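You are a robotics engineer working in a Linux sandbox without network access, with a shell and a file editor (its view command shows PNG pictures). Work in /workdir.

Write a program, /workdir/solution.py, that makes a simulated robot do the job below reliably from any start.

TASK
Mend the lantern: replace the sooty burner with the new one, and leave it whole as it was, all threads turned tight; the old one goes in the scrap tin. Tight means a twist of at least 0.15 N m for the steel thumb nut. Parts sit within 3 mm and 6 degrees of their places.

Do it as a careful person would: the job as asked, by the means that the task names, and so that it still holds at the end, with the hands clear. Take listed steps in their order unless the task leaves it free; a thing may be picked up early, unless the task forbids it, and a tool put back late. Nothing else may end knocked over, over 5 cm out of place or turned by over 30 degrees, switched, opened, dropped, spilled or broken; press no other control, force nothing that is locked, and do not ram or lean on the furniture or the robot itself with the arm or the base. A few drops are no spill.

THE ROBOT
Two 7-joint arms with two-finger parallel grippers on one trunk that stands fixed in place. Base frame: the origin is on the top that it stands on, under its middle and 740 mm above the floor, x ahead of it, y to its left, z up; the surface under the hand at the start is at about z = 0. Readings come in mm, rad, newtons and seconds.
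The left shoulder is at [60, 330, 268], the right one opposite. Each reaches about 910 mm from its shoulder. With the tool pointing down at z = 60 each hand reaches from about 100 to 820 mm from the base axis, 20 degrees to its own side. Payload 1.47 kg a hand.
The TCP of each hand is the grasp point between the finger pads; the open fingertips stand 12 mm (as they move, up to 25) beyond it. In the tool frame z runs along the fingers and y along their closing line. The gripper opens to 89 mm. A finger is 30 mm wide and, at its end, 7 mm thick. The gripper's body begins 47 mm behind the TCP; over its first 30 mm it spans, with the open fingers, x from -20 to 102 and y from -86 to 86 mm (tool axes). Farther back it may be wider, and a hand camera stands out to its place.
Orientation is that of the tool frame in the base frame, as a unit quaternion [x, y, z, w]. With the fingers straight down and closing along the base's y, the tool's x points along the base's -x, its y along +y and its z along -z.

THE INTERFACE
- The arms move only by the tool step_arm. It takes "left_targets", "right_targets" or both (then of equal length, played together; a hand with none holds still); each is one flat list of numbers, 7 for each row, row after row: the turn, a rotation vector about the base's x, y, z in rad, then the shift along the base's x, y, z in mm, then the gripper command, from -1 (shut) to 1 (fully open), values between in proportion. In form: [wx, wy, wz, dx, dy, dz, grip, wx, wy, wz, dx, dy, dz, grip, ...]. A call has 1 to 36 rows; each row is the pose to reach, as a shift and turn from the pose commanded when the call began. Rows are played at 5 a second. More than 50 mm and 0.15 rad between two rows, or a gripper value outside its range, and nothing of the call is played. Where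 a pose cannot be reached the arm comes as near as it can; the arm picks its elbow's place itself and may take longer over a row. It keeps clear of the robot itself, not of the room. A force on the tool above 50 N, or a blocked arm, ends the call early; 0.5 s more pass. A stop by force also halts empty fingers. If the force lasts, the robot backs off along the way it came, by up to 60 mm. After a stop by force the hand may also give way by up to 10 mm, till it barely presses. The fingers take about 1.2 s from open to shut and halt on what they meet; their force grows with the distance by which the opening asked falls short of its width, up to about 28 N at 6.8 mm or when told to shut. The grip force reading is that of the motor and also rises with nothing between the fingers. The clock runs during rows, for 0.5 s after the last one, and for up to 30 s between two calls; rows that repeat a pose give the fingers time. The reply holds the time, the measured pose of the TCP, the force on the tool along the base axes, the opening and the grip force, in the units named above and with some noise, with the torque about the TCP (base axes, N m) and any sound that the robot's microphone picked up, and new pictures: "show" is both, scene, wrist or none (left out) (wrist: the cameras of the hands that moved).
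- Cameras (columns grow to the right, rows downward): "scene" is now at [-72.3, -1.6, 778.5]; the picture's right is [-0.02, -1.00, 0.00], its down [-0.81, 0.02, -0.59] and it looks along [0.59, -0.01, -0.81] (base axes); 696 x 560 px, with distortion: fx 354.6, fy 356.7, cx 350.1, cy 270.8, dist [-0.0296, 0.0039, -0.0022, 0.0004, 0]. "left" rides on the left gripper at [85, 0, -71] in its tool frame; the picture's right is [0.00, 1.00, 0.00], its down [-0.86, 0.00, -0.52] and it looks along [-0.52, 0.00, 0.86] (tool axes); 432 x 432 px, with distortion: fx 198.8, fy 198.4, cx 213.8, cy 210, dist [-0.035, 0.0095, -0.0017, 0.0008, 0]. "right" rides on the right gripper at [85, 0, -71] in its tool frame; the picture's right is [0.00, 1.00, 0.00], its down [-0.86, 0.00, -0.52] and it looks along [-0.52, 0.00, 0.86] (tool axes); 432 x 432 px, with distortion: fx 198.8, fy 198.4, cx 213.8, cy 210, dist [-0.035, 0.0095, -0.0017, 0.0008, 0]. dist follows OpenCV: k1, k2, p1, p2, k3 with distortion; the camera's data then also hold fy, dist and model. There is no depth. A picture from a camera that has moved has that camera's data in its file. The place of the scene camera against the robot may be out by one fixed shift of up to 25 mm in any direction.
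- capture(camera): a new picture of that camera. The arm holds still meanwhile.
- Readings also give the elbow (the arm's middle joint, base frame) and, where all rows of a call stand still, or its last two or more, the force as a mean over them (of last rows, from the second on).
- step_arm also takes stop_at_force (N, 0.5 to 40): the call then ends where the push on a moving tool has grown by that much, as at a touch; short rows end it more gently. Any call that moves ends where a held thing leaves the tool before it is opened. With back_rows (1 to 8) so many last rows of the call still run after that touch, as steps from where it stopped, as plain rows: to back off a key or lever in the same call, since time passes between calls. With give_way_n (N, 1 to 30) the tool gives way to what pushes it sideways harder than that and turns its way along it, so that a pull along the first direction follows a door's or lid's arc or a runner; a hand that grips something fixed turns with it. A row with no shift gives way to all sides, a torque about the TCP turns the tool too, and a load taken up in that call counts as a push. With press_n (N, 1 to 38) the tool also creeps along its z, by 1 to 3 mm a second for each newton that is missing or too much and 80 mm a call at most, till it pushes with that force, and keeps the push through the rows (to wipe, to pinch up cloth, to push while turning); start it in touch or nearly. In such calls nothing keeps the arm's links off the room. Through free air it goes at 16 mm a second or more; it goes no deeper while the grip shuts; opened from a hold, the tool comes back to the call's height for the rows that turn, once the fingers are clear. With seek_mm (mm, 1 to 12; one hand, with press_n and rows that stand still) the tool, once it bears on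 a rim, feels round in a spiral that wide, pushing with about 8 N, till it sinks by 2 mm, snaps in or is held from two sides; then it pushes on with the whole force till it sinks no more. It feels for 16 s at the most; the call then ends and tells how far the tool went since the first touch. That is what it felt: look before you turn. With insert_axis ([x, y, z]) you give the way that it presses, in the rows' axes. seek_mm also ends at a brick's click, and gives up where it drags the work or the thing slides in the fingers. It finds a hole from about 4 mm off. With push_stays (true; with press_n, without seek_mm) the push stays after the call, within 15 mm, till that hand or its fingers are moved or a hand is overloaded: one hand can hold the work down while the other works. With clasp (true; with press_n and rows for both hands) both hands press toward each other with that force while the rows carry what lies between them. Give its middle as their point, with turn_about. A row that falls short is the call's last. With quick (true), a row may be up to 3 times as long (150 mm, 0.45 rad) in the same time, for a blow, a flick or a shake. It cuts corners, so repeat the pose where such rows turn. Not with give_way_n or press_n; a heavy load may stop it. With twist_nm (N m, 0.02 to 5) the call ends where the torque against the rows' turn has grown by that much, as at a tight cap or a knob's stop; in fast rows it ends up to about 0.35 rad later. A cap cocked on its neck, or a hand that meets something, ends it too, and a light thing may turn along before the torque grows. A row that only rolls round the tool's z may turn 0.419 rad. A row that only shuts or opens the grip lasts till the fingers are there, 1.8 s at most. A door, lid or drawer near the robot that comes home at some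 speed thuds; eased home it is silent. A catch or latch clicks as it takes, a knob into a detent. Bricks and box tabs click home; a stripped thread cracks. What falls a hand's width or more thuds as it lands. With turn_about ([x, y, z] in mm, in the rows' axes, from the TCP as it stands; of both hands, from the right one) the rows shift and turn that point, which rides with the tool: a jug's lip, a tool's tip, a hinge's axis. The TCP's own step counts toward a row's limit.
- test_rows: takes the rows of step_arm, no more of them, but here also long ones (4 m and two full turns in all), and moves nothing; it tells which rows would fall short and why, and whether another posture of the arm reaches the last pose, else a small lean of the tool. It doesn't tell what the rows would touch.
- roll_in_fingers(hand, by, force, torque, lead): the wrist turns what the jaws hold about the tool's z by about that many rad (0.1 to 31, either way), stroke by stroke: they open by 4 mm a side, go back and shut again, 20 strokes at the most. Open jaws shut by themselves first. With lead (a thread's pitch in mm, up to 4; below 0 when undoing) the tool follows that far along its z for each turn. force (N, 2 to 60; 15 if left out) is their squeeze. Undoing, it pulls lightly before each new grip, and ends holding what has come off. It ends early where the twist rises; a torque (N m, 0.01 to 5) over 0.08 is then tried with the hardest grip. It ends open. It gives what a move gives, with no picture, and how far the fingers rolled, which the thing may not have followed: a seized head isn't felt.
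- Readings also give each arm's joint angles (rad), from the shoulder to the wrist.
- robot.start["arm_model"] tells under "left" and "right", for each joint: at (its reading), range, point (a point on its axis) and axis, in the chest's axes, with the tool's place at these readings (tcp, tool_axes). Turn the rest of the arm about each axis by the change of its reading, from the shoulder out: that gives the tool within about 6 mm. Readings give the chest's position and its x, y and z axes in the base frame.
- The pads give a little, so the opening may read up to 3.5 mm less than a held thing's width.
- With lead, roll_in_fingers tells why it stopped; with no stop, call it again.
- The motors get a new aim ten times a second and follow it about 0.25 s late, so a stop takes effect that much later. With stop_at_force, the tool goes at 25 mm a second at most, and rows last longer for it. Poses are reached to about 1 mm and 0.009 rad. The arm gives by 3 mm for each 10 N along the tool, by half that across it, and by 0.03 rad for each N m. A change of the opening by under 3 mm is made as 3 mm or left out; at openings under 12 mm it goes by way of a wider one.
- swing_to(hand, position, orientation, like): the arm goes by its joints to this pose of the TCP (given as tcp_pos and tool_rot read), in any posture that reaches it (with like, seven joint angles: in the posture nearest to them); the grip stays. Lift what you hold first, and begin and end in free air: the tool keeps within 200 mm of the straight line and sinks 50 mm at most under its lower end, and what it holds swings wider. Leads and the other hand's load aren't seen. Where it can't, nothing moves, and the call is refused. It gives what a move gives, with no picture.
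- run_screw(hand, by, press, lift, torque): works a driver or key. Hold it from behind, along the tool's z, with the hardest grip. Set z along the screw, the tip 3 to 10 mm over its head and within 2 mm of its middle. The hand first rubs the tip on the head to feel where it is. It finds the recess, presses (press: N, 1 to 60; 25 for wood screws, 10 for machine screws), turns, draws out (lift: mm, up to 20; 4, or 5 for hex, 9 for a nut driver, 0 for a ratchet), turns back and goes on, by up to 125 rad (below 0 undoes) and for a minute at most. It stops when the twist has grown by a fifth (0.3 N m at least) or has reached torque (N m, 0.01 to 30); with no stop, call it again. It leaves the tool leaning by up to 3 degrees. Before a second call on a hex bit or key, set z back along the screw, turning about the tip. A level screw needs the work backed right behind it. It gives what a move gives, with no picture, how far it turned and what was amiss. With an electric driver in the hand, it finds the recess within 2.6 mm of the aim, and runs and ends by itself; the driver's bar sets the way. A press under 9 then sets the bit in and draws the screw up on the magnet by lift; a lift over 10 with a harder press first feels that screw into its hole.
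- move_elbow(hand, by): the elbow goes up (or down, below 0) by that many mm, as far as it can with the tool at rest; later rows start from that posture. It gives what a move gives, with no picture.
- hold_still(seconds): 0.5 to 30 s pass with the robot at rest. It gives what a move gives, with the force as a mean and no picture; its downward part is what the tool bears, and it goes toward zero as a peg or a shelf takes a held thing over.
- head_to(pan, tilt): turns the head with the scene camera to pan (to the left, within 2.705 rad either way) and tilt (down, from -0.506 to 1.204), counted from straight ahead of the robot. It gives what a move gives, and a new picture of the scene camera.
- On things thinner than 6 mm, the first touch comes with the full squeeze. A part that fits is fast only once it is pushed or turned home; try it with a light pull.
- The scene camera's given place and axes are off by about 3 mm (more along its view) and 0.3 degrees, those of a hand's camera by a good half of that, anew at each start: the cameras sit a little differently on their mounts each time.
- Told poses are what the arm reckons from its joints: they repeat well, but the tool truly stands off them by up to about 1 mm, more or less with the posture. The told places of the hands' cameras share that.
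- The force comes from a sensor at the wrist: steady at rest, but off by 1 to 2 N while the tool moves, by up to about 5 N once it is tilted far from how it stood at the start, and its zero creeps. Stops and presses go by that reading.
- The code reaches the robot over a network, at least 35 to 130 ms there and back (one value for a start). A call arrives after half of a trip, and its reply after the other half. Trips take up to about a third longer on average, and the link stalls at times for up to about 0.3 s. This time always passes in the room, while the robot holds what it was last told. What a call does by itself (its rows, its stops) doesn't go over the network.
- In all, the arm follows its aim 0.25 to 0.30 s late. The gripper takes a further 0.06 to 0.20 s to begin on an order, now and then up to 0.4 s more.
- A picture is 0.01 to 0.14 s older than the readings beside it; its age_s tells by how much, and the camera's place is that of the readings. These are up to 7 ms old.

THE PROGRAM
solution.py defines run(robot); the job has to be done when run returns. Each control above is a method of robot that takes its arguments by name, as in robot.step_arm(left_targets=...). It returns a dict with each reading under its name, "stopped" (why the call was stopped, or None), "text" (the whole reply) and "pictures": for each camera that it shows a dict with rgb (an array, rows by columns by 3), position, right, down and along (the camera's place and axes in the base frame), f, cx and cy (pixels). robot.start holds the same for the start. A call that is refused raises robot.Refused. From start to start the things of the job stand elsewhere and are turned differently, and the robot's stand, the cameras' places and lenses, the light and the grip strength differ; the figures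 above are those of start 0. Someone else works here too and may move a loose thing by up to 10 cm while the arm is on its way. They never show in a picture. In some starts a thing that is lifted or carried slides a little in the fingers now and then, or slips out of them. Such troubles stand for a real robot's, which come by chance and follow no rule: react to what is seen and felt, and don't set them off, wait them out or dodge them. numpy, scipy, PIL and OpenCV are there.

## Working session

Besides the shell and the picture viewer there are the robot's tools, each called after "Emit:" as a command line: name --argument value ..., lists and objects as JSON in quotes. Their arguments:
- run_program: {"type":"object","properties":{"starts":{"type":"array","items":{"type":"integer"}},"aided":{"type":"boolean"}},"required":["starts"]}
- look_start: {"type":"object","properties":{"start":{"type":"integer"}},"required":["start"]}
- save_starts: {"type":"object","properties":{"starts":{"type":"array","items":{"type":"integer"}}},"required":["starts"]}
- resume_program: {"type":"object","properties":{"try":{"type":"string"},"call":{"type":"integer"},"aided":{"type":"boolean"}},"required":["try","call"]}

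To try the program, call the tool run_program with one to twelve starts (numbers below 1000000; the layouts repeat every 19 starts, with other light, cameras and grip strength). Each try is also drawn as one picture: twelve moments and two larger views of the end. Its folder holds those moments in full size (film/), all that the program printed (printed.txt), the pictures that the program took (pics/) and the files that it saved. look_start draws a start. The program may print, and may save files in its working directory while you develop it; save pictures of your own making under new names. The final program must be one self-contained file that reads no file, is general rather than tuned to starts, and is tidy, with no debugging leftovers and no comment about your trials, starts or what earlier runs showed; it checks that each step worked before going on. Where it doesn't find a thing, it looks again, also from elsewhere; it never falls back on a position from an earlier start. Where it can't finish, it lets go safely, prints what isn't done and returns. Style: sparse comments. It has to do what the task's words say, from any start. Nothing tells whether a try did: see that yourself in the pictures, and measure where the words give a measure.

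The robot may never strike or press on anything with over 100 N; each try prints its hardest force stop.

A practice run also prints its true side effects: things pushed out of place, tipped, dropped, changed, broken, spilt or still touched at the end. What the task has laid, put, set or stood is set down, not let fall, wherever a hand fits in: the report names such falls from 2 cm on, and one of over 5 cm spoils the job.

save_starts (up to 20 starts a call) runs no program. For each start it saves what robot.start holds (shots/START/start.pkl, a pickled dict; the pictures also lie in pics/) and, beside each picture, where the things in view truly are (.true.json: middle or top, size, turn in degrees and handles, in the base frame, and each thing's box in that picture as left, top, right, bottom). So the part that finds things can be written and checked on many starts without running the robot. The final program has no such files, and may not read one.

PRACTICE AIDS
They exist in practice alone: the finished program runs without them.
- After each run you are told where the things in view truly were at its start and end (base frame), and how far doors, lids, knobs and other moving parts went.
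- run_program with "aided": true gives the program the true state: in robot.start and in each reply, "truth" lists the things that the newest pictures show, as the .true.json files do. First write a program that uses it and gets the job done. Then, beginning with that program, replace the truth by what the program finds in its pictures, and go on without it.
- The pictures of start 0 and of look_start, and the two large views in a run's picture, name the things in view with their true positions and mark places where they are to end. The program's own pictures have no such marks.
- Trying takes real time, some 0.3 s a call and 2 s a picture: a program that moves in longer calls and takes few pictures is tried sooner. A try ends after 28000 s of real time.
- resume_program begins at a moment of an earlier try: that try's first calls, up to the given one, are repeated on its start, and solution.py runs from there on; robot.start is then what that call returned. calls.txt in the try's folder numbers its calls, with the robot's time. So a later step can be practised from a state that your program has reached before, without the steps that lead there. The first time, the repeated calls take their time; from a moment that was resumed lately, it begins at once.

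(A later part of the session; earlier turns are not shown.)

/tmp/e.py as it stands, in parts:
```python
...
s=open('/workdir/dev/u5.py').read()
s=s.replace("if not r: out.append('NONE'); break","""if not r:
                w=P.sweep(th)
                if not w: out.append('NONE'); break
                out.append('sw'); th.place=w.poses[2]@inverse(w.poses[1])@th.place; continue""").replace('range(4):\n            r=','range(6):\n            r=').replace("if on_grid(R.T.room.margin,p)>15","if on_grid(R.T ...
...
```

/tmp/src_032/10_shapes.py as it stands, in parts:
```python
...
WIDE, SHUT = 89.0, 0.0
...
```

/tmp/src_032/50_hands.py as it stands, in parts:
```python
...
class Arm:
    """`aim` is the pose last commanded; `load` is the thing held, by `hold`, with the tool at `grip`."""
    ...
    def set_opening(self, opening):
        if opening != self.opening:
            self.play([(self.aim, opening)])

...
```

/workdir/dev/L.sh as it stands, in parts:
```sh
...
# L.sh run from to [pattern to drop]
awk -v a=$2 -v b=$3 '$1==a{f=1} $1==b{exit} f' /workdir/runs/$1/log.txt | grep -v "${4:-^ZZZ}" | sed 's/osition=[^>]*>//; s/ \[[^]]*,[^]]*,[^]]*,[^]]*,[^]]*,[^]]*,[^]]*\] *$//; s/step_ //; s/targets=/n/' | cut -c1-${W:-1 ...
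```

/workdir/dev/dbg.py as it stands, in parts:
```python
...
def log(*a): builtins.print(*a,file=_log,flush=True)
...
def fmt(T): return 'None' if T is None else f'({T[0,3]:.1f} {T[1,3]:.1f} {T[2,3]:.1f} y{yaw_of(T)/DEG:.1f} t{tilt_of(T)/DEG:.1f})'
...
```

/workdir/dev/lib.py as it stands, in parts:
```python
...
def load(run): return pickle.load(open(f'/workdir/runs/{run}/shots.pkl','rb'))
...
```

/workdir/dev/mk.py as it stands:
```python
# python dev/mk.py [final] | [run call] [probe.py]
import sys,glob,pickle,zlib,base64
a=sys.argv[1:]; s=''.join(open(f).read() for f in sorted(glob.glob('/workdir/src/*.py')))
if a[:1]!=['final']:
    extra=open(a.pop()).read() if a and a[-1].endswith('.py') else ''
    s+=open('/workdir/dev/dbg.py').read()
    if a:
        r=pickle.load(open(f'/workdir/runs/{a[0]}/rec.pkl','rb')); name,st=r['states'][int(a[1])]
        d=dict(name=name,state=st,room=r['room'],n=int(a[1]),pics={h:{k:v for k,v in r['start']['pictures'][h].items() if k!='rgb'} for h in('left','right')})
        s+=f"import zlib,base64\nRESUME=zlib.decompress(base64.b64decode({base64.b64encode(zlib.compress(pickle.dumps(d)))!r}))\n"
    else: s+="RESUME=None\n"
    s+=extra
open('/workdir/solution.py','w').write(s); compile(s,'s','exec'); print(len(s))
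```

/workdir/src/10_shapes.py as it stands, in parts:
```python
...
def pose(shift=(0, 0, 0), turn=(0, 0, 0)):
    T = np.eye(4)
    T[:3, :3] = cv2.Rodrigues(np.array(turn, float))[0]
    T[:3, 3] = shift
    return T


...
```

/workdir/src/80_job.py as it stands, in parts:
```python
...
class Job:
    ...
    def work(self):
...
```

```bash
cd /workdir; tail -6 /tmp/fa.txt | cut -c1-200; for f in $(grep -l "left the tool\|slipped out" runs/*/log.txt); do echo "== $f"; grep -B3 "left the tool\|slipped out" $f | grep -v "CONFIRM\|capture\|^--" | sed 's/osition=[^>]*>//; s/like=\[[^]]*\]//; s/step_ //' | cut -c1-190 | head -9; done 2>/dev/null | head -70
```

```text
7 <<genexpr>/clear [-0.7 -0.9  0.4  2.2] r 59 59 138> lan:l fir:l <<genexpr>/untan [-0.2 -0.1  0.4  1.7] r 128 74 74> sec:l <<genexpr>/go [-0.7 -0.9  0.4  2.2] r 74 74 128> hoo:l <<genexpr>/go [-0.2 -
    calls 451 swings 54 pics 47 t 746 cpu 146 [-9.  4. -8.]
8 lan:r fir:r sec:r hoo:r glo:r soo:r new:r glo:r hoo:r fir:r sec:r lan:r The lantern is mended.
    calls 455 swings 58 pics 47 t 760 cpu 37 [ 9. 17. -1.]
9 lan:l fir:l sec:l hoo:l glo:l soo:l new:l glo:l hoo:l fir:l sec:l lan:l The lantern is mended.
    calls 451 swings 54 pics 47 t 755 cpu 56 [-6.  1. -3.]
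== runs/014_start35/log.txt
carry 73.2 w 27.6 tcp [379.8, -58.6, 169.7] rel (array([ -0.,  -1., -48.]), -163.0, 0) 
carry 75.7 w 27.6 tcp [379.1, 130.2, 190.0] rel (array([ -0.,  -2., -48.]), -163.0, 0) 
carry 77.8 w 27.6 tcp [379.2, 1.2, 210.1] rel (array([ -0.,  -1., -48.]), -163.0, 0) 
lower 79.0 w 0.0 tcp [391.3, 49.1, 149.9] rel (array([ 106.,   66., -150.]), -56.0, 140) stopped in row 2 (left hand): the held thing left the tool; the commanded pose is now the measured on
== runs/014_start55/log.txt
near 37.4 w 49.6 tcp [492.6, 94.9, 109.5] rel (array([   1.,   -1., -110.]), -136.0, 0) 
near 38.6 w 49.6 tcp [492.8, 94.2, 89.8] rel (array([  0.,  -1., -90.]), -136.0, 0) 
down 40.3 w 49.6 tcp [493.2, 94.4, 47.8] rel (array([ -0.,  -1., -48.]), -136.0, 0) 
lift 43.4 w 0.0 tcp [493.3, 94.7, 116.9] rel (array([ -11.,   -5., -117.]), -151.0, 5) stopped in row 5 (left hand): the held thing left the tool; the commanded pose is now the measured one
== runs/027_start203/log.txt
458 806.2 l targets=1 -> [555.9, 124.4, 30.1] y-43.4 F [0.1, 0.1, -0.1] T 0.0 w 22.0  
459 807.9 l targets=5 t_force=4 -> [555.9, 124.2, 39.5] y-43.4 F [0.0, 0.2, -0.5] T 0.0 w 22.0  
460 809.1 l targets=3 -> [556.1, 124.6, 64.0] y-43.4 F [0.0, 0.1, -0.3] T -0.01 w 22.0  
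461 810.3 l targets=4 -> [555.9, 124.4, 97.8] y-43.4 F [0.2, 0.2, 0.0] T -0.01 w 0.0  stopped in row 4 (left hand): the held thing left the tool; the commanded pose is now the 
PRINT While trying to fit the second thumb nut: the second thumb nut slipped out of the fingers
== runs/027_start204/log.txt
  GRIP second thumb nut (485.8 160.7 68.2 y-165.0 t0.1) q0.99[0.3, -0.3, 0.0] q0.99[-0.0, -0.3, 0.4] err(0.8 -0.3 0.2 y0) truetilt 0
196 379.0 l targets=1 -> [484.8, 160.1, 98.0] y59.3 F [-0.1, 0.4, -0.2] T 0.0 w 22.1  
197 380.2 l targets=3 -> [485.2, 159.4, 64.8] y59.2 F [-0.3, 0.2, -0.3] T 0.0 w 21.6  
198 380.8 l targets=6 t_force=4 -> [484.9, 159.4, 60.2] y59.3 F [-0.1, 0.2, 0.1] T 0.01 w 0.0  stopped in row 2 (left hand): the held thing left the tool; the commanded pose is now the 
PRINT While trying to take off the second thumb nut: the second thumb nut slipped out of the fingers
255 455.9 l targets=1 -> [599.5, -10.6, 244.8] y-19.3 F [0.1, 0.4, 0.1] T 0.0 w 38.4  
256 462.9 l targets=32 t_force=4 -> [599.4, -10.0, 85.1] y-19.3 F [0.0, 0.4, 0.2] T 0.01 w 38.4  
257 464.1 l targets=1 -> [599.4, -10.2, 85.4] y-19.3 F [-0.1, 0.1, 0.4] T 0.01 w 27.6  
258 466.2 l targets=7 t_force=4 -> [599.4, -10.0, 98.8] y-19.3 F [-0.1, 0.2, 0.1] T 0.01 w 2.3  stopped in row 7 (left hand): the held thing left the tool; the commanded pose is now the 
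== runs/028_start192/log.txt
159 289.8 l targets=7 t_force=2 -> [588.8, 16.5, 200.5] y-85.5 F [0.0, 0.0, -0.5] T 0.0 w 22.4  
160 291.4 l targets=5 t_force=4 -> [588.8, 16.6, 209.7] y-85.5 F [-0.2, -0.1, -0.1] T 0.01 w 22.4  
161 292.4 l targets=2 -> [588.7, 16.6, 209.2] y-85.5 F [-0.2, -0.2, -0.1] T 0.0 w 22.4  
162 293.8 l targets=5 -> [588.7, 16.8, 255.7] y-85.5 F [-0.5, 0.0, -0.3] T 0.01 w 0.0  stopped in row 5 (left hand): the held thing left the tool; the commanded pose is now the 
   >> heard: thud
PRINT ERR first thumb nut Trouble('the first thumb nut slipped out of the fingers')
  File "solution.py", line 802, in play
    stopped = self.call(self.robot.step_arm, goal, **{f"{self.side}_targets": rows}, **stop)
  File "solution.py", line 793, in call
== runs/028_start195/log.txt
316 562.5 swing r   [554.4, -14.6, 139.4] y76.5 F [-0.1, -0.1, -0.8] T 0.0 w 4.0 [0.606, 0.473, -0.045, 1.665, 0.026, 1.005, -0.784] 
317 563.3 r targets=1 -> [554.3, -14.5, 139.8] y76.6 F [0.0, 0.0, -0.7] T 0.0 w 4.0  
318 565.1 r targets=2 -> [555.5, -14.8, 113.6] y76.6 F [-0.1, 0.0, 0.0] T -0.01 w 4.3  
319 565.8 r targets=2 -> [554.8, -12.9, 113.4] y76.5 F [-0.6, 0.5, 0.0] T 0.0 w 0.0  stopped in row 1 (right hand): the held thing left the tool; the commanded pose is now the
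PRINT ERR hood Trouble('the hood slipped out of the fingers')
  File "solution.py", line 802, in play
    stopped = self.call(self.robot.step_arm, goal, **{f"{self.side}_targets": rows}, **stop)
  File "solution.py", line 793, in call
    raise Trouble(f"the {thing.name} slipped out of the fingers")
== runs/028_start206/log.txt
    raise Trouble(f"the {self.side} arm fell short")
<run_path>.Trouble: the left arm fell short

317 567.6 swing l   [609.6, 42.0, 221.4] y17.7 F [-1.3, 2.2, 3.3] T 0.01 w 21.2 [0.501, 0.522, -0.024, 1.353, 0.01, 1.255, 0.785] stopped (left hand): the held thing left the tool; the comma
PRINT ERR sooty burner Trouble('stopped (left hand): the held thing left the tool; the commanded pose is now the measured one')
               ~~~~~~~~~^^^^^^^^
  File "solution.py", line 837, in swing
    raise Trouble(stopped)
<run_path>.Trouble: stopped (left hand): the held thing left the tool; the commanded pose is now the measured one
== runs/028_start209/log.txt
146 259.2 l targets=7 t_force=2 -> [601.7, 50.1, 200.7] y73.2 F [-0.2, 0.0, -0.1] T 0.0 w 22.3  
147 260.8 l targets=5 t_force=4 -> [601.9, 50.0, 209.8] y73.2 F [-0.1, 0.0, -0.5] T -0.01 w 22.3  
148 261.8 l targets=2 -> [601.6, 50.1, 209.9] y73.2 F [0.2, -0.1, -0.5] T -0.01 w 22.3  
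149 263.0 l targets=5 -> [602.0, 50.7, 255.1] y73.1 F [-0.2, 0.6, 1.2] T 0.01 w 0.0  stopped in row 4 (left hand): the held thing left the tool; the commanded pose is now the 
PRINT ERR first thumb nut Trouble('the first thumb nut slipped out of the fingers')
  File "solution.py", line 802, in play
    stopped = self.call(self.robot.step_arm, goal, **{f"{self.side}_targets": rows}, **stop)
  File "solution.py", line 793, in call
    raise Trouble(f"the {thing.name} slipped out of the fingers")
== runs/029_start230/log.txt
334 603.4 l targets=11 t_force=4 -> [343.7, -190.5, 92.8] y49.4 F [-0.3, 0.0, -1.7] T -0.01 w 4.0  
335 604.5 l targets=2 -> [343.7, -190.5, 92.4] y49.4 F [-0.3, -0.1, -1.6] T -0.01 w 4.0  
336 605.7 l targets=3 -> [343.9, -190.1, 108.4] y49.4 F [-0.1, -0.1, -1.6] T -0.01 w 4.0  
```

```bash
cd /workdir; cat > dev/q2.py <<'EOF'
class _TimeUp(Exception): pass
def probe(job):
    H=job.handler; T=job.table; rng=np.random.default_rng(int(job.eyes.robot.start['pictures']['left']['rgb'].sum()%100000)+SEED)
    st=dict(k=None,step=None,done=set())
    lift=H.lift
    def lift2(arm,thing,hold):
        st['k']=None
        if st['step'] not in st['done']:
            st['done'].add(st['step'])
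            if rng.random()<PROB.get(thing.name,0.6): st['k']=int(rng.integers(1,8))
        arm.set_opening(SHUT); lift(arm,thing,hold)
    H.lift=lift2
    def due(arm):
        if not arm.load or st['k'] is None: return False
        st['k']-=1
        if st['k']>=0: return False
        st['k']=None; return True
    def slip(arm):
        log('SLIP',arm.load.name,fmt(arm.load.place)); w=arm.width+12; a=arm.aim
        b=pose((*rng.uniform(-1,1,2),0))@a
        play(arm,[(b,w),(b,w),(b,w),(b,w)]); play(arm,[(b,SHUT)])
    play,swing=Arm.play,Arm.swing
    def play2(arm,steps,**stop):
        if due(arm):
            n=int(rng.integers(0,len(steps)))
            if n and not play(arm,steps[:n],**stop): return False
            slip(arm); steps=steps[n:]
        return play(arm,steps,**stop)
    def swing2(arm,joints):
        if due(arm):
            swing(arm,arm.joints+rng.random()*(joints-arm.joints)); slip(arm)
        return swing(arm,joints)
    Arm.play,Arm.swing=play2,swing2
    succ=job.succeeds
    def succ2(name,*s):
        st['step']=name
        if _S['t']>TMAX: raise _TimeUp()
        return succ(name,*s)
    job.succeeds=succ2
    steps=job.steps(); job.steps=lambda:[s for s in steps if not(s[0].startswith('fit') and 'nut' in s[0]) and not s[0].startswith('stand')]
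    job.work()
SEED=0; TMAX=1700; PROB={'globe':0.45}
EOF
python dev/mk.py dev/q2.py; rm -rf /tmp/src_033; cp -r src /tmp/src_033
```

```text
108667
```

Emit:
run_program --starts '[228,191,230,231,194,195,235,236,200,239,243,244]' --aided true

```text
start 228: the program ran to its end; ended at 1184 s after 621 calls; force stops 0; side effects: lan nut0 on the floor; picture: runs/033_start228/film.png
truly, at the start (base frame, mm): lantern base middle [647.0, 75.0, 84.0], turned -151.0 degrees; new burner middle [400.0, -20.0, 21.0], turned 110.0 degrees; lantern globe middle [647.0, 75.0, 100.0], turned -151.0 degrees; lantern hood middle [647.0, 75.0, 178.0], turned -151.0 degrees; steel thumb nut middle [693.0, 100.0, 163.0], turned -151.0 degrees; steel thumb nut middle [602.0, 50.0, 163.0], turned -151.0 degrees; sooty burner middle [644.0, 80.0, 57.0], turned -151.0 degrees; lan scrap top [268.0, 45.0, 4.0], turned -172.0 degrees; scrap tin middle [268.0, 45.0, 14.0], turned -172.0 degrees
truly, at the end (base frame, mm): new burner middle [366.0, 25.0, 22.0], turned -106.0 degrees; lantern hood middle [447.0, 155.0, 34.0], turned -147.0 degrees; sooty burner middle [265.0, 44.0, 25.0], turned 141.0 degrees; lan scrap top [268.0, 45.0, 4.0], turned -172.0 degrees
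[192] While trying to take off the second thumb nut: the second thumb nut slipped out of the fingers
[410] While trying to take off the hood: the hood slipped out of the fingers
[446] While trying to take off the globe: the globe slipped out of the fingers
[481] While trying to put the sooty burner in the scrap tin: the sooty burner slipped out of the fingers
[528] While trying to fit the new burner: the new burner is not where it was
[539] While trying to fit the new burner: the new burner is not where it was
[547] While trying to fit the new burner: the new burner is not where it was
[555] While trying to fit the new burner: the new burner is not where it was
[563] While trying to fit the new burner: the new burner is not where it was
[571] While trying to fit the new burner: the new burner is not where it was
[579] While trying to fit the new burner: the new burner is not where it was
[587] While trying to fit the new burner: the new burner is not where it was
[595] While trying to fit the new burner: the new burner is not where it was
[603] While trying to fit the new burner: the new burner is not where it was
[611] While trying to fit the new burner: the new burner is not where it was
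[619] While trying to fit the new burner: the new burner is not where it was
[621] Not done: fit the new burner; fit the globe; fit the hood; move the hands clear

start 191: the program ran to its end; ended at 278 s after 142 calls; force stops 0; side effects: none; picture: runs/033_start191/film.png
truly, at the start (base frame, mm): lantern base middle [330.0, 72.0, 84.0], turned -134.0 degrees; new burner middle [128.0, 25.0, 21.0], turned -80.0 degrees; lantern globe middle [330.0, 72.0, 100.0], turned -134.0 degrees; lantern hood middle [330.0, 72.0, 178.0], turned -134.0 degrees; steel thumb nut middle [366.0, 110.0, 163.0], turned -134.0 degrees; steel thumb nut middle [294.0, 35.0, 163.0], turned -134.0 degrees; sooty burner middle [325.0, 77.0, 57.0], turned -134.0 degrees; lan scrap top [66.0, -136.0, 4.0], turned -148.0 degrees; lantern leaflet middle [608.0, 4.0, 133.0], turned -138.0 degrees
truly, at the end (base frame, mm): lantern base middle [381.0, 332.0, 84.0], turned -133.0 degrees; new burner middle [128.0, 25.0, 21.0], turned -80.0 degrees; lantern globe middle [381.0, 332.0, 100.0], turned -133.0 degrees; lantern hood middle [381.0, 332.0, 178.0], turned -133.0 degrees; steel thumb nut middle [416.0, 370.0, 163.0], turned -133.0 degrees; steel thumb nut middle [346.0, 293.0, 169.0], turned -108.0 degrees; sooty burner middle [376.0, 336.0, 57.0], turned -133.0 degrees; lan scrap top [66.0, -136.0, 4.0], turned -148.0 degrees; lantern leaflet middle [608.0, 4.0, 133.0], turned -138.0 degrees
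[128] While trying to take off the first thumb nut: the first thumb nut slipped out of the fingers
[142] Traceback (most recent call last):
  File "solution.py", line 2128, in run
    globals().get('probe',Job.work)(job)
    ~~~~~~~~~~~~~~~~~~~~~~~~~~~~~~~^^^^^
  File "solution.py", line 2174, in probe
    job.work()
    ~~~~~~~~^^
  File "solution.py", line 2031, in work
    while steps and self.attempt(*steps[0]):
                    ~~~~~~~~~~~~^^^^^^^^^^^
  File "solution.py", line 2118, in _mark
    return f(self,name,step)
  File "solution.py", line 2025, in attempt
    if self.succeeds(name, *[self.recover] * bool(failures), step):
       ~~~~~~~~~~~~~^^^^^^^^^^^^^^^^^^^^^^^^^^^^^^^^^^^^^^^^^^^^^^
  File "solution.py", line 2171, in succ2
    return succ(name,*s)
  File "solution.py", line 2016, in succeeds
    step()
    ~~~~^^
  File "solution.py", line 1969, in take_off
    self.move(part, lambda: self.spots(part, [self.planner.worker]))
    ~~~~~~~~~^^^^^^^^^^^^^^^^^^^^^^^^^^^^^^^^^^^^^^^^^^^^^^^^^^^^^^^
  File "solution.py", line 1961, in move
    self.handler.take(part, pick, put.joints)
    ~~~~~~~~~~~~~~~~~^^^^^^^^^^^^^^^^^^^^^^^^
  File "solution.py", line 1660, in take
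    arm, _ = self.reach(thing, way, later)
             ~~~~~~~~~~^^^^^^^^^^^^^^^^^^^
  File "solution.py", line 1641, in reach
    self.look(arm, thing)
    ~~~~~~~~~^^^^^^^^^^^^
  File "solution.py", line 1569, in look
    self.eyes.confirm(thing, [view])
    ~~~~~~~~~~~~~~~~~^^^^^^^^^^^^^^^
  File "solution.py", line 2102, in g
    finally: after(self,a,r,_S['fits'][n:])
             ~~~~~^^^^^^^^^^^^^^^^^^^^^^^^^
  File "solution.py", line 2106, in <lambda>
    _spy(Eyes,'confirm',lambda s,a,r,f:log('  CONFIRM',a[0].name,'seated'*a[0].seated,fmt(a[0].place),_q(f),_true(a[0])))
                                                                 ~~~~~~~~^~~~~~~~~~~~
TypeError: can't multiply sequence by non-int of type 'numpy.bool'

start 230: the program ran to its end; ended at 509 s after 261 calls; force stops 0; side effects: none; picture: runs/033_start230/film.png
truly, at the start (base frame, mm): lantern base middle [684.0, 32.0, 84.0], turned -131.0 degrees; new burner middle [445.0, -33.0, 21.0], turned -134.0 degrees; lantern globe middle [684.0, 32.0, 100.0], turned -131.0 degrees; lantern hood middle [684.0, 32.0, 178.0], turned -131.0 degrees; steel thumb nut middle [718.0, 72.0, 163.0], turned -131.0 degrees; steel thumb nut middle [650.0, -7.0, 163.0], turned -131.0 degrees; sooty burner middle [679.0, 36.0, 57.0], turned -131.0 degrees; lan scrap top [297.0, 103.0, 4.0], turned 149.0 degrees; scrap tin middle [297.0, 103.0, 14.0], turned 149.0 degrees
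truly, at the end (base frame, mm): lantern base middle [625.0, 124.0, 84.0], turned -127.0 degrees; new burner middle [445.0, -33.0, 21.0], turned -134.0 degrees; lantern globe middle [625.0, 124.0, 100.0], turned -126.0 degrees; lantern hood middle [626.0, 124.0, 178.0], turned -127.0 degrees; steel thumb nut middle [484.0, 91.0, 8.0], turned -105.0 degrees; steel thumb nut middle [485.0, 231.0, 8.0], turned -106.0 degrees; sooty burner middle [621.0, 128.0, 57.0], turned -127.0 degrees; lan scrap top [297.0, 103.0, 4.0], turned 149.0 degrees; scrap tin middle [297.0, 103.0, 14.0], turned 149.0 degrees
[31] While trying to bring the lantern within easy reach: stopped in row 5 (left hand): the held thing left the tool; the commanded pose is now the measured one
[247] While trying to take off the hood: the hood slipped out of the fingers
[261] Traceback (most recent call last):
  File "solution.py", line 2128, in run
    globals().get('probe',Job.work)(job)
    ~~~~~~~~~~~~~~~~~~~~~~~~~~~~~~~^^^^^
  File "solution.py", line 2174, in probe
    job.work()
    ~~~~~~~~^^
  File "solution.py", line 2031, in work
    while steps and self.attempt(*steps[0]):
                    ~~~~~~~~~~~~^^^^^^^^^^^
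  File "solution.py", line 2118, in _mark
    return f(self,name,step)
  File "solution.py", line 2025, in attempt
    if self.succeeds(name, *[self.recover] * bool(failures), step):
       ~~~~~~~~~~~~~^^^^^^^^^^^^^^^^^^^^^^^^^^^^^^^^^^^^^^^^^^^^^^
  File "solution.py", line 2171, in succ2
    return succ(name,*s)
  File "solution.py", line 2016, in succeeds
    step()
    ~~~~^^
  File "solution.py", line 1969, in take_off
    self.move(part, lambda: self.spots(part, [self.planner.worker]))
    ~~~~~~~~~^^^^^^^^^^^^^^^^^^^^^^^^^^^^^^^^^^^^^^^^^^^^^^^^^^^^^^^
  File "solution.py", line 1961, in move
    self.handler.take(part, pick, put.joints)
    ~~~~~~~~~~~~~~~~~^^^^^^^^^^^^^^^^^^^^^^^^
  File "solution.py", line 1660, in take
    arm, _ = self.reach(thing, way, later)
             ~~~~~~~~~~^^^^^^^^^^^^^^^^^^^
  File "solution.py", line 1641, in reach
    self.look(arm, thing)
    ~~~~~~~~~^^^^^^^^^^^^
  File "solution.py", line 1569, in look
    self.eyes.confirm(thing, [view])
    ~~~~~~~~~~~~~~~~~^^^^^^^^^^^^^^^
  File "solution.py", line 2102, in g
    finally: after(self,a,r,_S['fits'][n:])
             ~~~~~^^^^^^^^^^^^^^^^^^^^^^^^^
  File "solution.py", line 2106, in <lambda>
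    _spy(Eyes,'confirm',lambda s,a,r,f:log('  CONFIRM',a[0].name,'seated'*a[0].seated,fmt(a[0].place),_q(f),_true(a[0])))
                                                                 ~~~~~~~~^~~~~~~~~~~~
TypeError: can't multiply sequence by non-int of type 'numpy.bool'

start 231: the program ran to its end; ended at 1746 s after 987 calls; force stops 0; side effects: none; picture: runs/033_start231/film.png
truly, at the start (base frame, mm): lantern base middle [38.0, 187.0, 84.0], turned -101.0 degrees; new burner middle [212.0, 52.0, 21.0], turned 144.0 degrees; lantern globe middle [38.0, 187.0, 100.0], turned -101.0 degrees; lantern hood middle [38.0, 187.0, 178.0], turned -101.0 degrees; steel thumb nut middle [48.0, 238.0, 163.0], turned -101.0 degrees; steel thumb nut middle [28.0, 136.0, 163.0], turned -101.0 degrees; sooty burner middle [32.0, 189.0, 57.0], turned -101.0 degrees; lan scrap top [83.0, -143.0, 4.0], turned -105.0 degrees; lantern leaflet middle [350.0, 487.0, 133.0], turned -88.0 degrees
truly, at the end (base frame, mm): new burner middle [212.0, 52.0, 21.0], turned 144.0 degrees; sooty burner middle [86.0, -145.0, 25.0], turned 175.0 degrees; scrap tin middle [83.0, -143.0, 14.0], turned -105.0 degrees
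[222] While trying to take off the second thumb nut: the second thumb nut slipped out of the fingers
[281] While trying to take off the globe: the globe slipped out of the fingers
[334] While trying to put the sooty burner in the scrap tin: the sooty burner slipped out of the fingers
[558] While trying to put the sooty burner in the scrap tin: the sooty burner is not to be found
[762] While trying to put the sooty burner in the scrap tin: the sooty burner is not to be found
[987] While trying to put the sooty burner in the scrap tin: the sooty burner is not to be found
[987] Traceback (most recent call last):
  File "solution.py", line 2128, in run
    globals().get('probe',Job.work)(job)
    ~~~~~~~~~~~~~~~~~~~~~~~~~~~~~~~^^^^^
  File "solution.py", line 2174, in probe
    job.work()
    ~~~~~~~~^^
  File "solution.py", line 2031, in work
    while steps and self.attempt(*steps[0]):
                    ~~~~~~~~~~~~^^^^^^^^^^^
  File "solution.py", line 2118, in _mark
    return f(self,name,step)
  File "solution.py", line 2025, in attempt
    if self.succeeds(name, *[self.recover] * bool(failures), step):
       ~~~~~~~~~~~~~^^^^^^^^^^^^^^^^^^^^^^^^^^^^^^^^^^^^^^^^^^^^^^
  File "solution.py", line 2170, in succ2
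    if _S['t']>TMAX: raise _TimeUp()
                     ^^^^^^^^^^^^^^^
<run_path>._TimeUp

start 194: the program ran to its end; ended at 521 s after 294 calls; force stops 0; side effects: none; picture: runs/033_start194/film.png
truly, at the start (base frame, mm): lantern base middle [170.0, 116.0, 84.0], turned -90.0 degrees; new burner middle [132.0, -17.0, 21.0], turned -7.0 degrees; lantern globe middle [170.0, 116.0, 100.0], turned -90.0 degrees; lantern hood middle [170.0, 116.0, 178.0], turned -90.0 degrees; steel thumb nut middle [171.0, 168.0, 163.0], turned -90.0 degrees; steel thumb nut middle [170.0, 64.0, 163.0], turned -90.0 degrees; sooty burner middle [164.0, 116.0, 57.0], turned -90.0 degrees; lan scrap top [315.0, -247.0, 4.0], turned -98.0 degrees; lantern leaflet middle [514.0, 283.0, 133.0], turned -97.0 degrees; scrap tin middle [315.0, -247.0, 14.0], turned -98.0 degrees
truly, at the end (base frame, mm): lantern base middle [170.0, 116.0, 84.0], turned -88.0 degrees; new burner middle [164.0, 116.0, 57.0], turned -98.0 degrees; lantern globe middle [311.0, 229.0, 50.0], turned -88.0 degrees; lantern hood middle [450.0, -86.0, 34.0], turned -88.0 degrees; steel thumb nut middle [310.0, 90.0, 8.0], turned -66.0 degrees; steel thumb nut middle [276.0, -16.0, 8.0], turned -69.0 degrees; sooty burner middle [315.0, -247.0, 25.0], turned 172.0 degrees; lan scrap top [315.0, -247.0, 4.0], turned -98.0 degrees; lantern leaflet middle [514.0, 283.0, 133.0], turned -97.0 degrees
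[280] While trying to fit the new burner: the new burner slipped out of the fingers
[294] Traceback (most recent call last):
  File "solution.py", line 2128, in run
    globals().get('probe',Job.work)(job)
    ~~~~~~~~~~~~~~~~~~~~~~~~~~~~~~~^^^^^
  File "solution.py", line 2174, in probe
    job.work()
    ~~~~~~~~^^
  File "solution.py", line 2031, in work
    while steps and self.attempt(*steps[0]):
                    ~~~~~~~~~~~~^^^^^^^^^^^
  File "solution.py", line 2118, in _mark
    return f(self,name,step)
  File "solution.py", line 2025, in attempt
    if self.succeeds(name, *[self.recover] * bool(failures), step):
       ~~~~~~~~~~~~~^^^^^^^^^^^^^^^^^^^^^^^^^^^^^^^^^^^^^^^^^^^^^^
  File "solution.py", line 2171, in succ2
    return succ(name,*s)
  File "solution.py", line 2016, in succeeds
    step()
    ~~~~^^
  File "solution.py", line 1983, in fit
    self.take_off(part)
    ~~~~~~~~~~~~~^^^^^^
  File "solution.py", line 1969, in take_off
    self.move(part, lambda: self.spots(part, [self.planner.worker]))
    ~~~~~~~~~^^^^^^^^^^^^^^^^^^^^^^^^^^^^^^^^^^^^^^^^^^^^^^^^^^^^^^^
  File "solution.py", line 1961, in move
    self.handler.take(part, pick, put.joints)
    ~~~~~~~~~~~~~~~~~^^^^^^^^^^^^^^^^^^^^^^^^
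  File "solution.py", line 1660, in take
    arm, _ = self.reach(thing, way, later)
             ~~~~~~~~~~^^^^^^^^^^^^^^^^^^^
  File "solution.py", line 1641, in reach
    self.look(arm, thing)
    ~~~~~~~~~^^^^^^^^^^^^
  File "solution.py", line 1569, in look
    self.eyes.confirm(thing, [view])
    ~~~~~~~~~~~~~~~~~^^^^^^^^^^^^^^^
  File "solution.py", line 2102, in g
    finally: after(self,a,r,_S['fits'][n:])
             ~~~~~^^^^^^^^^^^^^^^^^^^^^^^^^
  File "solution.py", line 2106, in <lambda>
    _spy(Eyes,'confirm',lambda s,a,r,f:log('  CONFIRM',a[0].name,'seated'*a[0].seated,fmt(a[0].place),_q(f),_true(a[0])))
                                                                 ~~~~~~~~^~~~~~~~~~~~
TypeError: can't multiply sequence by non-int of type 'numpy.bool'

start 195: the program ran to its end; ended at 549 s after 291 calls; force stops 0; side effects: none; picture: runs/033_start195/film.png
truly, at the start (base frame, mm): lantern base middle [191.0, 173.0, 84.0], turned -104.0 degrees; new burner middle [373.0, -96.0, 21.0], turned 145.0 degrees; lantern globe middle [191.0, 173.0, 100.0], turned -104.0 degrees; lantern hood middle [191.0, 173.0, 178.0], turned -104.0 degrees; steel thumb nut middle [204.0, 224.0, 163.0], turned -104.0 degrees; steel thumb nut middle [179.0, 123.0, 163.0], turned -104.0 degrees; sooty burner middle [185.0, 175.0, 57.0], turned -104.0 degrees; lan scrap top [218.0, -68.0, 4.0], turned -69.0 degrees; lantern leaflet middle [525.0, 372.0, 133.0], turned -99.0 degrees; scrap tin middle [218.0, -68.0, 14.0], turned -69.0 degrees
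truly, at the end (base frame, mm): lantern base middle [481.0, -298.0, 84.0], turned -102.0 degrees; new burner middle [373.0, -96.0, 21.0], turned 145.0 degrees; lantern globe middle [481.0, -298.0, 100.0], turned -102.0 degrees; lantern hood middle [480.0, -298.0, 178.0], turned -102.0 degrees; steel thumb nut middle [344.0, -400.0, 8.0], turned -82.0 degrees; steel thumb nut middle [590.0, -155.0, 8.0], turned -84.0 degrees; sooty burner middle [475.0, -296.0, 57.0], turned -102.0 degrees; lan scrap top [218.0, -68.0, 4.0], turned -69.0 degrees; lantern leaflet middle [525.0, 372.0, 133.0], turned -99.0 degrees; scrap tin middle [218.0, -68.0, 14.0], turned -69.0 degrees
[134] While trying to take off the first thumb nut: the first thumb nut slipped out of the fingers
[241] While trying to take off the second thumb nut: the second thumb nut slipped out of the fingers
[277] While trying to take off the hood: the hood slipped out of the fingers
[291] Traceback (most recent call last):
  File "solution.py", line 2128, in run
    globals().get('probe',Job.work)(job)
    ~~~~~~~~~~~~~~~~~~~~~~~~~~~~~~~^^^^^
  File "solution.py", line 2174, in probe
    job.work()
    ~~~~~~~~^^
  File "solution.py", line 2031, in work
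    while steps and self.attempt(*steps[0]):
                    ~~~~~~~~~~~~^^^^^^^^^^^
  File "solution.py", line 2118, in _mark
    return f(self,name,step)
  File "solution.py", line 2025, in attempt
    if self.succeeds(name, *[self.recover] * bool(failures), step):
       ~~~~~~~~~~~~~^^^^^^^^^^^^^^^^^^^^^^^^^^^^^^^^^^^^^^^^^^^^^^
  File "solution.py", line 2171, in succ2
    return succ(name,*s)
  File "solution.py", line 2016, in succeeds
    step()
    ~~~~^^
  File "solution.py", line 1969, in take_off
    self.move(part, lambda: self.spots(part, [self.planner.worker]))
    ~~~~~~~~~^^^^^^^^^^^^^^^^^^^^^^^^^^^^^^^^^^^^^^^^^^^^^^^^^^^^^^^
  File "solution.py", line 1961, in move
    self.handler.take(part, pick, put.joints)
    ~~~~~~~~~~~~~~~~~^^^^^^^^^^^^^^^^^^^^^^^^
  File "solution.py", line 1660, in take
    arm, _ = self.reach(thing, way, later)
             ~~~~~~~~~~^^^^^^^^^^^^^^^^^^^
  File "solution.py", line 1641, in reach
    self.look(arm, thing)
    ~~~~~~~~~^^^^^^^^^^^^
  File "solution.py", line 1569, in look
    self.eyes.confirm(thing, [view])
    ~~~~~~~~~~~~~~~~~^^^^^^^^^^^^^^^
  File "solution.py", line 2102, in g
    finally: after(self,a,r,_S['fits'][n:])
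             ~~~~~^^^^^^^^^^^^^^^^^^^^^^^^^
  File "solution.py", line 2106, in <lambda>
    _spy(Eyes,'confirm',lambda s,a,r,f:log('  CONFIRM',a[0].name,'seated'*a[0].seated,fmt(a[0].place),_q(f),_true(a[0])))
                                                                 ~~~~~~~~^~~~~~~~~~~~
TypeError: can't multiply sequence by non-int of type 'numpy.bool'

start 235: the program ran to its end; ended at 2421 s after 1210 calls; force stops 0; side effects: none; picture: runs/033_start235/film.png
truly, at the start (base frame, mm): lantern base middle [620.0, -7.0, 84.0], turned -158.0 degrees; new burner middle [569.0, 137.0, 21.0], turned 82.0 degrees; lantern globe middle [620.0, -7.0, 100.0], turned -158.0 degrees; lantern hood middle [620.0, -7.0, 178.0], turned -158.0 degrees; steel thumb nut middle [668.0, 13.0, 163.0], turned -158.0 degrees; steel thumb nut middle [572.0, -26.0, 163.0], turned -158.0 degrees; sooty burner middle [617.0, -1.0, 57.0], turned -158.0 degrees; lan scrap top [401.0, 13.0, 4.0], turned 12.0 degrees; scrap tin middle [401.0, 13.0, 14.0], turned 12.0 degrees
truly, at the end (base frame, mm): lantern base middle [381.0, -154.0, 84.0], turned -158.0 degrees; new burner middle [379.0, -148.0, 57.0], turned -156.0 degrees; lantern globe middle [315.0, -77.0, 36.0], turned 92.0 degrees; lantern hood middle [591.0, -16.0, 34.0], turned -158.0 degrees; steel thumb nut middle [205.0, -156.0, 8.0], turned -134.0 degrees; steel thumb nut middle [240.0, -49.0, 8.0], turned -133.0 degrees; sooty burner middle [403.0, 18.0, 25.0], turned 146.0 degrees; lan scrap top [403.0, 17.0, 4.0], turned 11.0 degrees; scrap tin middle [403.0, 17.0, 14.0], turned 11.0 degrees
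[215] While trying to take off the second thumb nut: row 2 steps farther than a row can; nothing moved
[405] While trying to take off the globe: the globe slipped out of the fingers
[510] While trying to fit the globe: neither hand can get at the globe
[777] While trying to fit the globe: the globe is not to be found
[855] While trying to fit the globe: the fingers met something on their way to the globe
[1210] While trying to fit the globe: the globe is not to be found
[1210] Traceback (most recent call last):
  File "solution.py", line 2128, in run
    globals().get('probe',Job.work)(job)
    ~~~~~~~~~~~~~~~~~~~~~~~~~~~~~~~^^^^^
  File "solution.py", line 2174, in probe
    job.work()
    ~~~~~~~~^^
  File "solution.py", line 2031, in work
    while steps and self.attempt(*steps[0]):
                    ~~~~~~~~~~~~^^^^^^^^^^^
  File "solution.py", line 2118, in _mark
    return f(self,name,step)
  File "solution.py", line 2025, in attempt
    if self.succeeds(name, *[self.recover] * bool(failures), step):
       ~~~~~~~~~~~~~^^^^^^^^^^^^^^^^^^^^^^^^^^^^^^^^^^^^^^^^^^^^^^
  File "solution.py", line 2170, in succ2
    if _S['t']>TMAX: raise _TimeUp()
                     ^^^^^^^^^^^^^^^
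<run_path>._TimeUp

start 236: the program ran to its end; ended at 468 s after 240 calls; force stops 0; side effects: none; picture: runs/033_start236/film.png
truly, at the start (base frame, mm): lantern base middle [234.0, 402.0, 84.0], turned -111.0 degrees; new burner middle [222.0, 235.0, 21.0], turned -176.0 degrees; lantern globe middle [234.0, 402.0, 100.0], turned -111.0 degrees; lantern hood middle [234.0, 402.0, 178.0], turned -111.0 degrees; steel thumb nut middle [253.0, 450.0, 163.0], turned -111.0 degrees; steel thumb nut middle [215.0, 354.0, 163.0], turned -111.0 degrees; sooty burner middle [228.0, 404.0, 57.0], turned -111.0 degrees; lan scrap top [34.0, 141.0, 4.0], turned -146.0 degrees
truly, at the end (base frame, mm): lantern base middle [99.0, 649.0, 84.0], turned -110.0 degrees; new burner middle [222.0, 235.0, 21.0], turned -176.0 degrees; lantern globe middle [99.0, 649.0, 100.0], turned -110.0 degrees; lantern hood middle [99.0, 649.0, 178.0], turned -110.0 degrees; steel thumb nut middle [117.0, 698.0, 169.0], turned -91.0 degrees; steel thumb nut middle [-81.0, 802.0, 8.0], turned -95.0 degrees; sooty burner middle [93.0, 651.0, 57.0], turned -110.0 degrees; lan scrap top [34.0, 141.0, 4.0], turned -146.0 degrees
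[130] While trying to take off the first thumb nut: the first thumb nut slipped out of the fingers
[226] While trying to take off the second thumb nut: the second thumb nut slipped out of the fingers
[240] Traceback (most recent call last):
  File "solution.py", line 2128, in run
    globals().get('probe',Job.work)(job)
    ~~~~~~~~~~~~~~~~~~~~~~~~~~~~~~~^^^^^
  File "solution.py", line 2174, in probe
    job.work()
    ~~~~~~~~^^
  File "solution.py", line 2031, in work
    while steps and self.attempt(*steps[0]):
                    ~~~~~~~~~~~~^^^^^^^^^^^
  File "solution.py", line 2118, in _mark
    return f(self,name,step)
  File "solution.py", line 2025, in attempt
    if self.succeeds(name, *[self.recover] * bool(failures), step):
       ~~~~~~~~~~~~~^^^^^^^^^^^^^^^^^^^^^^^^^^^^^^^^^^^^^^^^^^^^^^
  File "solution.py", line 2171, in succ2
    return succ(name,*s)
  File "solution.py", line 2016, in succeeds
    step()
    ~~~~^^
  File "solution.py", line 1969, in take_off
    self.move(part, lambda: self.spots(part, [self.planner.worker]))
    ~~~~~~~~~^^^^^^^^^^^^^^^^^^^^^^^^^^^^^^^^^^^^^^^^^^^^^^^^^^^^^^^
  File "solution.py", line 1961, in move
    self.handler.take(part, pick, put.joints)
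    ~~~~~~~~~~~~~~~~~^^^^^^^^^^^^^^^^^^^^^^^^
  File "solution.py", line 1660, in take
    arm, _ = self.reach(thing, way, later)
             ~~~~~~~~~~^^^^^^^^^^^^^^^^^^^
  File "solution.py", line 1641, in reach
    self.look(arm, thing)
    ~~~~~~~~~^^^^^^^^^^^^
  File "solution.py", line 1569, in look
    self.eyes.confirm(thing, [view])
    ~~~~~~~~~~~~~~~~~^^^^^^^^^^^^^^^
  File "solution.py", line 2102, in g
    finally: after(self,a,r,_S['fits'][n:])
             ~~~~~^^^^^^^^^^^^^^^^^^^^^^^^^
  File "solution.py", line 2106, in <lambda>
    _spy(Eyes,'confirm',lambda s,a,r,f:log('  CONFIRM',a[0].name,'seated'*a[0].seated,fmt(a[0].place),_q(f),_true(a[0])))
                                                                 ~~~~~~~~^~~~~~~~~~~~
TypeError: can't multiply sequence by non-int of type 'numpy.bool'

start 200: the program ran to its end; ended at 249 s after 124 calls; force stops 0; side effects: none; picture: runs/033_start200/film.png
truly, at the start (base frame, mm): lantern base middle [356.0, 72.0, 84.0], turned -168.0 degrees; new burner middle [215.0, 160.0, 21.0], turned 82.0 degrees; lantern globe middle [356.0, 72.0, 100.0], turned -168.0 degrees; lantern hood middle [356.0, 72.0, 178.0], turned -168.0 degrees; steel thumb nut middle [407.0, 82.0, 163.0], turned -168.0 degrees; steel thumb nut middle [305.0, 62.0, 163.0], turned -168.0 degrees; sooty burner middle [355.0, 78.0, 57.0], turned -168.0 degrees; lan scrap top [169.0, -47.0, 4.0], turned -113.0 degrees; scrap tin middle [169.0, -47.0, 14.0], turned -113.0 degrees
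truly, at the end (base frame, mm): lantern base middle [355.0, 73.0, 84.0], turned -169.0 degrees; new burner middle [215.0, 160.0, 21.0], turned 82.0 degrees; lantern globe middle [355.0, 73.0, 100.0], turned -169.0 degrees; lantern hood middle [355.0, 73.0, 178.0], turned -169.0 degrees; steel thumb nut middle [406.0, 83.0, 163.0], turned -169.0 degrees; steel thumb nut middle [304.0, 63.0, 169.0], turned -145.0 degrees; sooty burner middle [354.0, 79.0, 57.0], turned -169.0 degrees; lan scrap top [169.0, -47.0, 4.0], turned -113.0 degrees; scrap tin middle [169.0, -47.0, 14.0], turned -113.0 degrees
[110] While trying to take off the first thumb nut: the first thumb nut slipped out of the fingers
[124] Traceback (most recent call last):
  File "solution.py", line 2128, in run
    globals().get('probe',Job.work)(job)
    ~~~~~~~~~~~~~~~~~~~~~~~~~~~~~~~^^^^^
  File "solution.py", line 2174, in probe
    job.work()
    ~~~~~~~~^^
  File "solution.py", line 2031, in work
    while steps and self.attempt(*steps[0]):
                    ~~~~~~~~~~~~^^^^^^^^^^^
  File "solution.py", line 2118, in _mark
    return f(self,name,step)
  File "solution.py", line 2025, in attempt
    if self.succeeds(name, *[self.recover] * bool(failures), step):
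       ~~~~~~~~~~~~~^^^^^^^^^^^^^^^^^^^^^^^^^^^^^^^^^^^^^^^^^^^^^^
  File "solution.py", line 2171, in succ2
    return succ(name,*s)
  File "solution.py", line 2016, in succeeds
    step()
    ~~~~^^
  File "solution.py", line 1969, in take_off
    self.move(part, lambda: self.spots(part, [self.planner.worker]))
    ~~~~~~~~~^^^^^^^^^^^^^^^^^^^^^^^^^^^^^^^^^^^^^^^^^^^^^^^^^^^^^^^
  File "solution.py", line 1961, in move
    self.handler.take(part, pick, put.joints)
    ~~~~~~~~~~~~~~~~~^^^^^^^^^^^^^^^^^^^^^^^^
  File "solution.py", line 1660, in take
    arm, _ = self.reach(thing, way, later)
             ~~~~~~~~~~^^^^^^^^^^^^^^^^^^^
  File "solution.py", line 1641, in reach
    self.look(arm, thing)
    ~~~~~~~~~^^^^^^^^^^^^
  File "solution.py", line 1569, in look
    self.eyes.confirm(thing, [view])
    ~~~~~~~~~~~~~~~~~^^^^^^^^^^^^^^^
  File "solution.py", line 2102, in g
    finally: after(self,a,r,_S['fits'][n:])
             ~~~~~^^^^^^^^^^^^^^^^^^^^^^^^^
  File "solution.py", line 2106, in <lambda>
    _spy(Eyes,'confirm',lambda s,a,r,f:log('  CONFIRM',a[0].name,'seated'*a[0].seated,fmt(a[0].place),_q(f),_true(a[0])))
                                                                 ~~~~~~~~^~~~~~~~~~~~
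TypeError: can't multiply sequence by non-int of type 'numpy.bool'

start 239: the program ran to its end; ended at 1151 s after 621 calls; force stops 0; side effects: none; picture: runs/033_start239/film.png
truly, at the start (base frame, mm): lantern base middle [194.0, -78.0, 84.0], turned 58.0 degrees; new burner middle [-88.0, -97.0, 21.0], turned -164.0 degrees; lantern globe middle [194.0, -78.0, 100.0], turned 58.0 degrees; lantern hood middle [194.0, -78.0, 178.0], turned 58.0 degrees; steel thumb nut middle [167.0, -122.0, 163.0], turned 58.0 degrees; steel thumb nut middle [222.0, -34.0, 163.0], turned 58.0 degrees; sooty burner middle [200.0, -81.0, 57.0], turned 58.0 degrees; lan scrap top [89.0, 82.0, 4.0], turned 124.0 degrees
truly, at the end (base frame, mm): lantern base middle [311.0, 86.0, 84.0], turned 62.0 degrees; new burner middle [317.0, 83.0, 57.0], turned 62.0 degrees; lantern globe middle [311.0, 87.0, 100.0], turned 62.0 degrees; lantern hood middle [311.0, 86.0, 178.0], turned 62.0 degrees; steel thumb nut middle [204.0, -48.0, 8.0], turned 81.0 degrees; sooty burner middle [88.0, 81.0, 25.0], turned -10.0 degrees; lan scrap top [89.0, 82.0, 4.0], turned 124.0 degrees
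[136] While trying to take off the first thumb nut: the first thumb nut slipped out of the fingers
[317] While trying to put the sooty burner in the scrap tin: the sooty burner slipped out of the fingers
[442] While trying to put the sooty burner in the scrap tin: the sooty burner is not to be found
[621] The lantern is mended.

start 243: the program ran to its end; ended at 1782 s after 947 calls; force stops 0; side effects: lan burner is still touched; picture: runs/033_start243/film.png
truly, at the start (base frame, mm): lantern base middle [345.0, -16.0, 84.0], turned 65.0 degrees; new burner middle [100.0, -71.0, 21.0], turned -100.0 degrees; lantern globe middle [345.0, -16.0, 100.0], turned 65.0 degrees; lantern hood middle [345.0, -16.0, 178.0], turned 65.0 degrees; steel thumb nut middle [323.0, -63.0, 163.0], turned 65.0 degrees; steel thumb nut middle [367.0, 32.0, 163.0], turned 65.0 degrees; sooty burner middle [350.0, -18.0, 57.0], turned 65.0 degrees; lan scrap top [160.0, 56.0, 4.0], turned 125.0 degrees; lantern leaflet middle [336.0, -479.0, 133.0], turned 115.0 degrees; scrap tin middle [160.0, 56.0, 14.0], turned 125.0 degrees
truly, at the end (base frame, mm): lantern base middle [625.0, -329.0, 84.0], turned 67.0 degrees; new burner middle [263.0, -71.0, 58.0], turned 37.0 degrees; lantern globe middle [520.0, -435.0, 50.0], turned 70.0 degrees; lantern hood middle [452.0, -105.0, 34.0], turned 70.0 degrees; steel thumb nut middle [590.0, -506.0, 8.0], turned 89.0 degrees; steel thumb nut middle [519.0, -190.0, 8.0], turned 83.0 degrees; sooty burner middle [158.0, 56.0, 25.0], turned -100.0 degrees; lan scrap top [160.0, 56.0, 4.0], turned 125.0 degrees; scrap tin middle [160.0, 56.0, 14.0], turned 125.0 degrees; lantern leaflet middle [336.0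, -479.0, 133.0], turned 115.0 degrees
[129] While trying to take off the first thumb nut: row 2 steps farther than a row can; nothing moved
[277] While trying to take off the first thumb nut: the first thumb nut slipped out of the fingers
[399] While trying to take off the hood: the hood slipped out of the fingers
[463] While trying to put the sooty burner in the scrap tin: the sooty burner slipped out of the fingers
[542] While trying to put the sooty burner in the scrap tin: there is no free way for the right arm
[621] While trying to put the sooty burner in the scrap tin: there is no free way for the right arm
[675] While trying to put the sooty burner in the scrap tin: there is no free way for the right arm
[806] While trying to fit the new burner: the new burner slipped out of the fingers
[896] While trying to fit the new burner: there is no free way for the right arm
[947] While trying to fit the new burner: there is no free way for the right arm
[947] Traceback (most recent call last):
  File "solution.py", line 2128, in run
    globals().get('probe',Job.work)(job)
    ~~~~~~~~~~~~~~~~~~~~~~~~~~~~~~~^^^^^
  File "solution.py", line 2174, in probe
    job.work()
    ~~~~~~~~^^
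  File "solution.py", line 2031, in work
    while steps and self.attempt(*steps[0]):
                    ~~~~~~~~~~~~^^^^^^^^^^^
  File "solution.py", line 2118, in _mark
    return f(self,name,step)
  File "solution.py", line 2025, in attempt
    if self.succeeds(name, *[self.recover] * bool(failures), step):
       ~~~~~~~~~~~~~^^^^^^^^^^^^^^^^^^^^^^^^^^^^^^^^^^^^^^^^^^^^^^
  File "solution.py", line 2170, in succ2
    if _S['t']>TMAX: raise _TimeUp()
                     ^^^^^^^^^^^^^^^
<run_path>._TimeUp

start 244: the program ran to its end; ended at 733 s after 399 calls; force stops 0; side effects: none; picture: runs/033_start244/film.png
truly, at the start (base frame, mm): lantern base middle [595.0, 88.0, 84.0], turned 173.0 degrees; new burner middle [389.0, 54.0, 21.0], turned -162.0 degrees; lantern globe middle [595.0, 88.0, 100.0], turned 173.0 degrees; lantern hood middle [595.0, 88.0, 178.0], turned 173.0 degrees; steel thumb nut middle [647.0, 82.0, 163.0], turned 173.0 degrees; steel thumb nut middle [543.0, 93.0, 163.0], turned 173.0 degrees; sooty burner middle [596.0, 94.0, 57.0], turned 173.0 degrees; lan scrap top [359.0, -103.0, 4.0], turned -172.0 degrees; scrap tin middle [359.0, -103.0, 14.0], turned -172.0 degrees
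truly, at the end (base frame, mm): lantern base middle [594.0, 88.0, 84.0], turned 175.0 degrees; new burner middle [596.0, 94.0, 57.0], turned 166.0 degrees; lantern globe middle [657.0, 261.0, 50.0], turned 175.0 degrees; lantern hood middle [373.0, 177.0, 34.0], turned -177.0 degrees; steel thumb nut middle [745.0, 161.0, 11.0], turned -105.0 degrees; steel thumb nut middle [522.0, 231.0, 8.0], turned -164.0 degrees; sooty burner middle [358.0, -104.0, 25.0], turned 98.0 degrees; lan scrap top [359.0, -103.0, 4.0], turned -172.0 degrees; scrap tin middle [359.0, -103.0, 14.0], turned -172.0 degrees; lantern leaflet middle [747.0, -240.0, 133.0], turned 165.0 degrees
[194] While trying to take off the second thumb nut: the second thumb nut slipped out of the fingers
[228] While trying to take off the hood: the hood slipped out of the fingers
[321] While trying to take off the globe: the globe slipped out of the fingers
[382] While trying to fit the new burner: the new burner slipped out of the fingers
[399] Traceback (most recent call last):
  File "solution.py", line 2128, in run
    globals().get('probe',Job.work)(job)
    ~~~~~~~~~~~~~~~~~~~~~~~~~~~~~~~^^^^^
  File "solution.py", line 2174, in probe
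    job.work()
    ~~~~~~~~^^
  File "solution.py", line 2031, in work
    while steps and self.attempt(*steps[0]):
                    ~~~~~~~~~~~~^^^^^^^^^^^
  File "solution.py", line 2118, in _mark
    return f(self,name,step)
  File "solution.py", line 2025, in attempt
    if self.succeeds(name, *[self.recover] * bool(failures), step):
       ~~~~~~~~~~~~~^^^^^^^^^^^^^^^^^^^^^^^^^^^^^^^^^^^^^^^^^^^^^^
  File "solution.py", line 2171, in succ2
    return succ(name,*s)
  File "solution.py", line 2016, in succeeds
    step()
    ~~~~^^
  File "solution.py", line 1983, in fit
    self.take_off(part)
    ~~~~~~~~~~~~~^^^^^^
  File "solution.py", line 1969, in take_off
    self.move(part, lambda: self.spots(part, [self.planner.worker]))
    ~~~~~~~~~^^^^^^^^^^^^^^^^^^^^^^^^^^^^^^^^^^^^^^^^^^^^^^^^^^^^^^^
  File "solution.py", line 1961, in move
    self.handler.take(part, pick, put.joints)
    ~~~~~~~~~~~~~~~~~^^^^^^^^^^^^^^^^^^^^^^^^
  File "solution.py", line 1660, in take
    arm, _ = self.reach(thing, way, later)
             ~~~~~~~~~~^^^^^^^^^^^^^^^^^^^
  File "solution.py", line 1641, in reach
    self.look(arm, thing)
    ~~~~~~~~~^^^^^^^^^^^^
  File "solution.py", line 1569, in look
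    self.eyes.confirm(thing, [view])
    ~~~~~~~~~~~~~~~~~^^^^^^^^^^^^^^^
  File "solution.py", line 2102, in g
    finally: after(self,a,r,_S['fits'][n:])
             ~~~~~^^^^^^^^^^^^^^^^^^^^^^^^^
  File "solution.py", line 2106, in <lambda>
    _spy(Eyes,'confirm',lambda s,a,r,f:log('  CONFIRM',a[0].name,'seated'*a[0].seated,fmt(a[0].place),_q(f),_true(a[0])))
                                                                 ~~~~~~~~^~~~~~~~~~~~
TypeError: can't multiply sequence by non-int of type 'numpy.bool'
```

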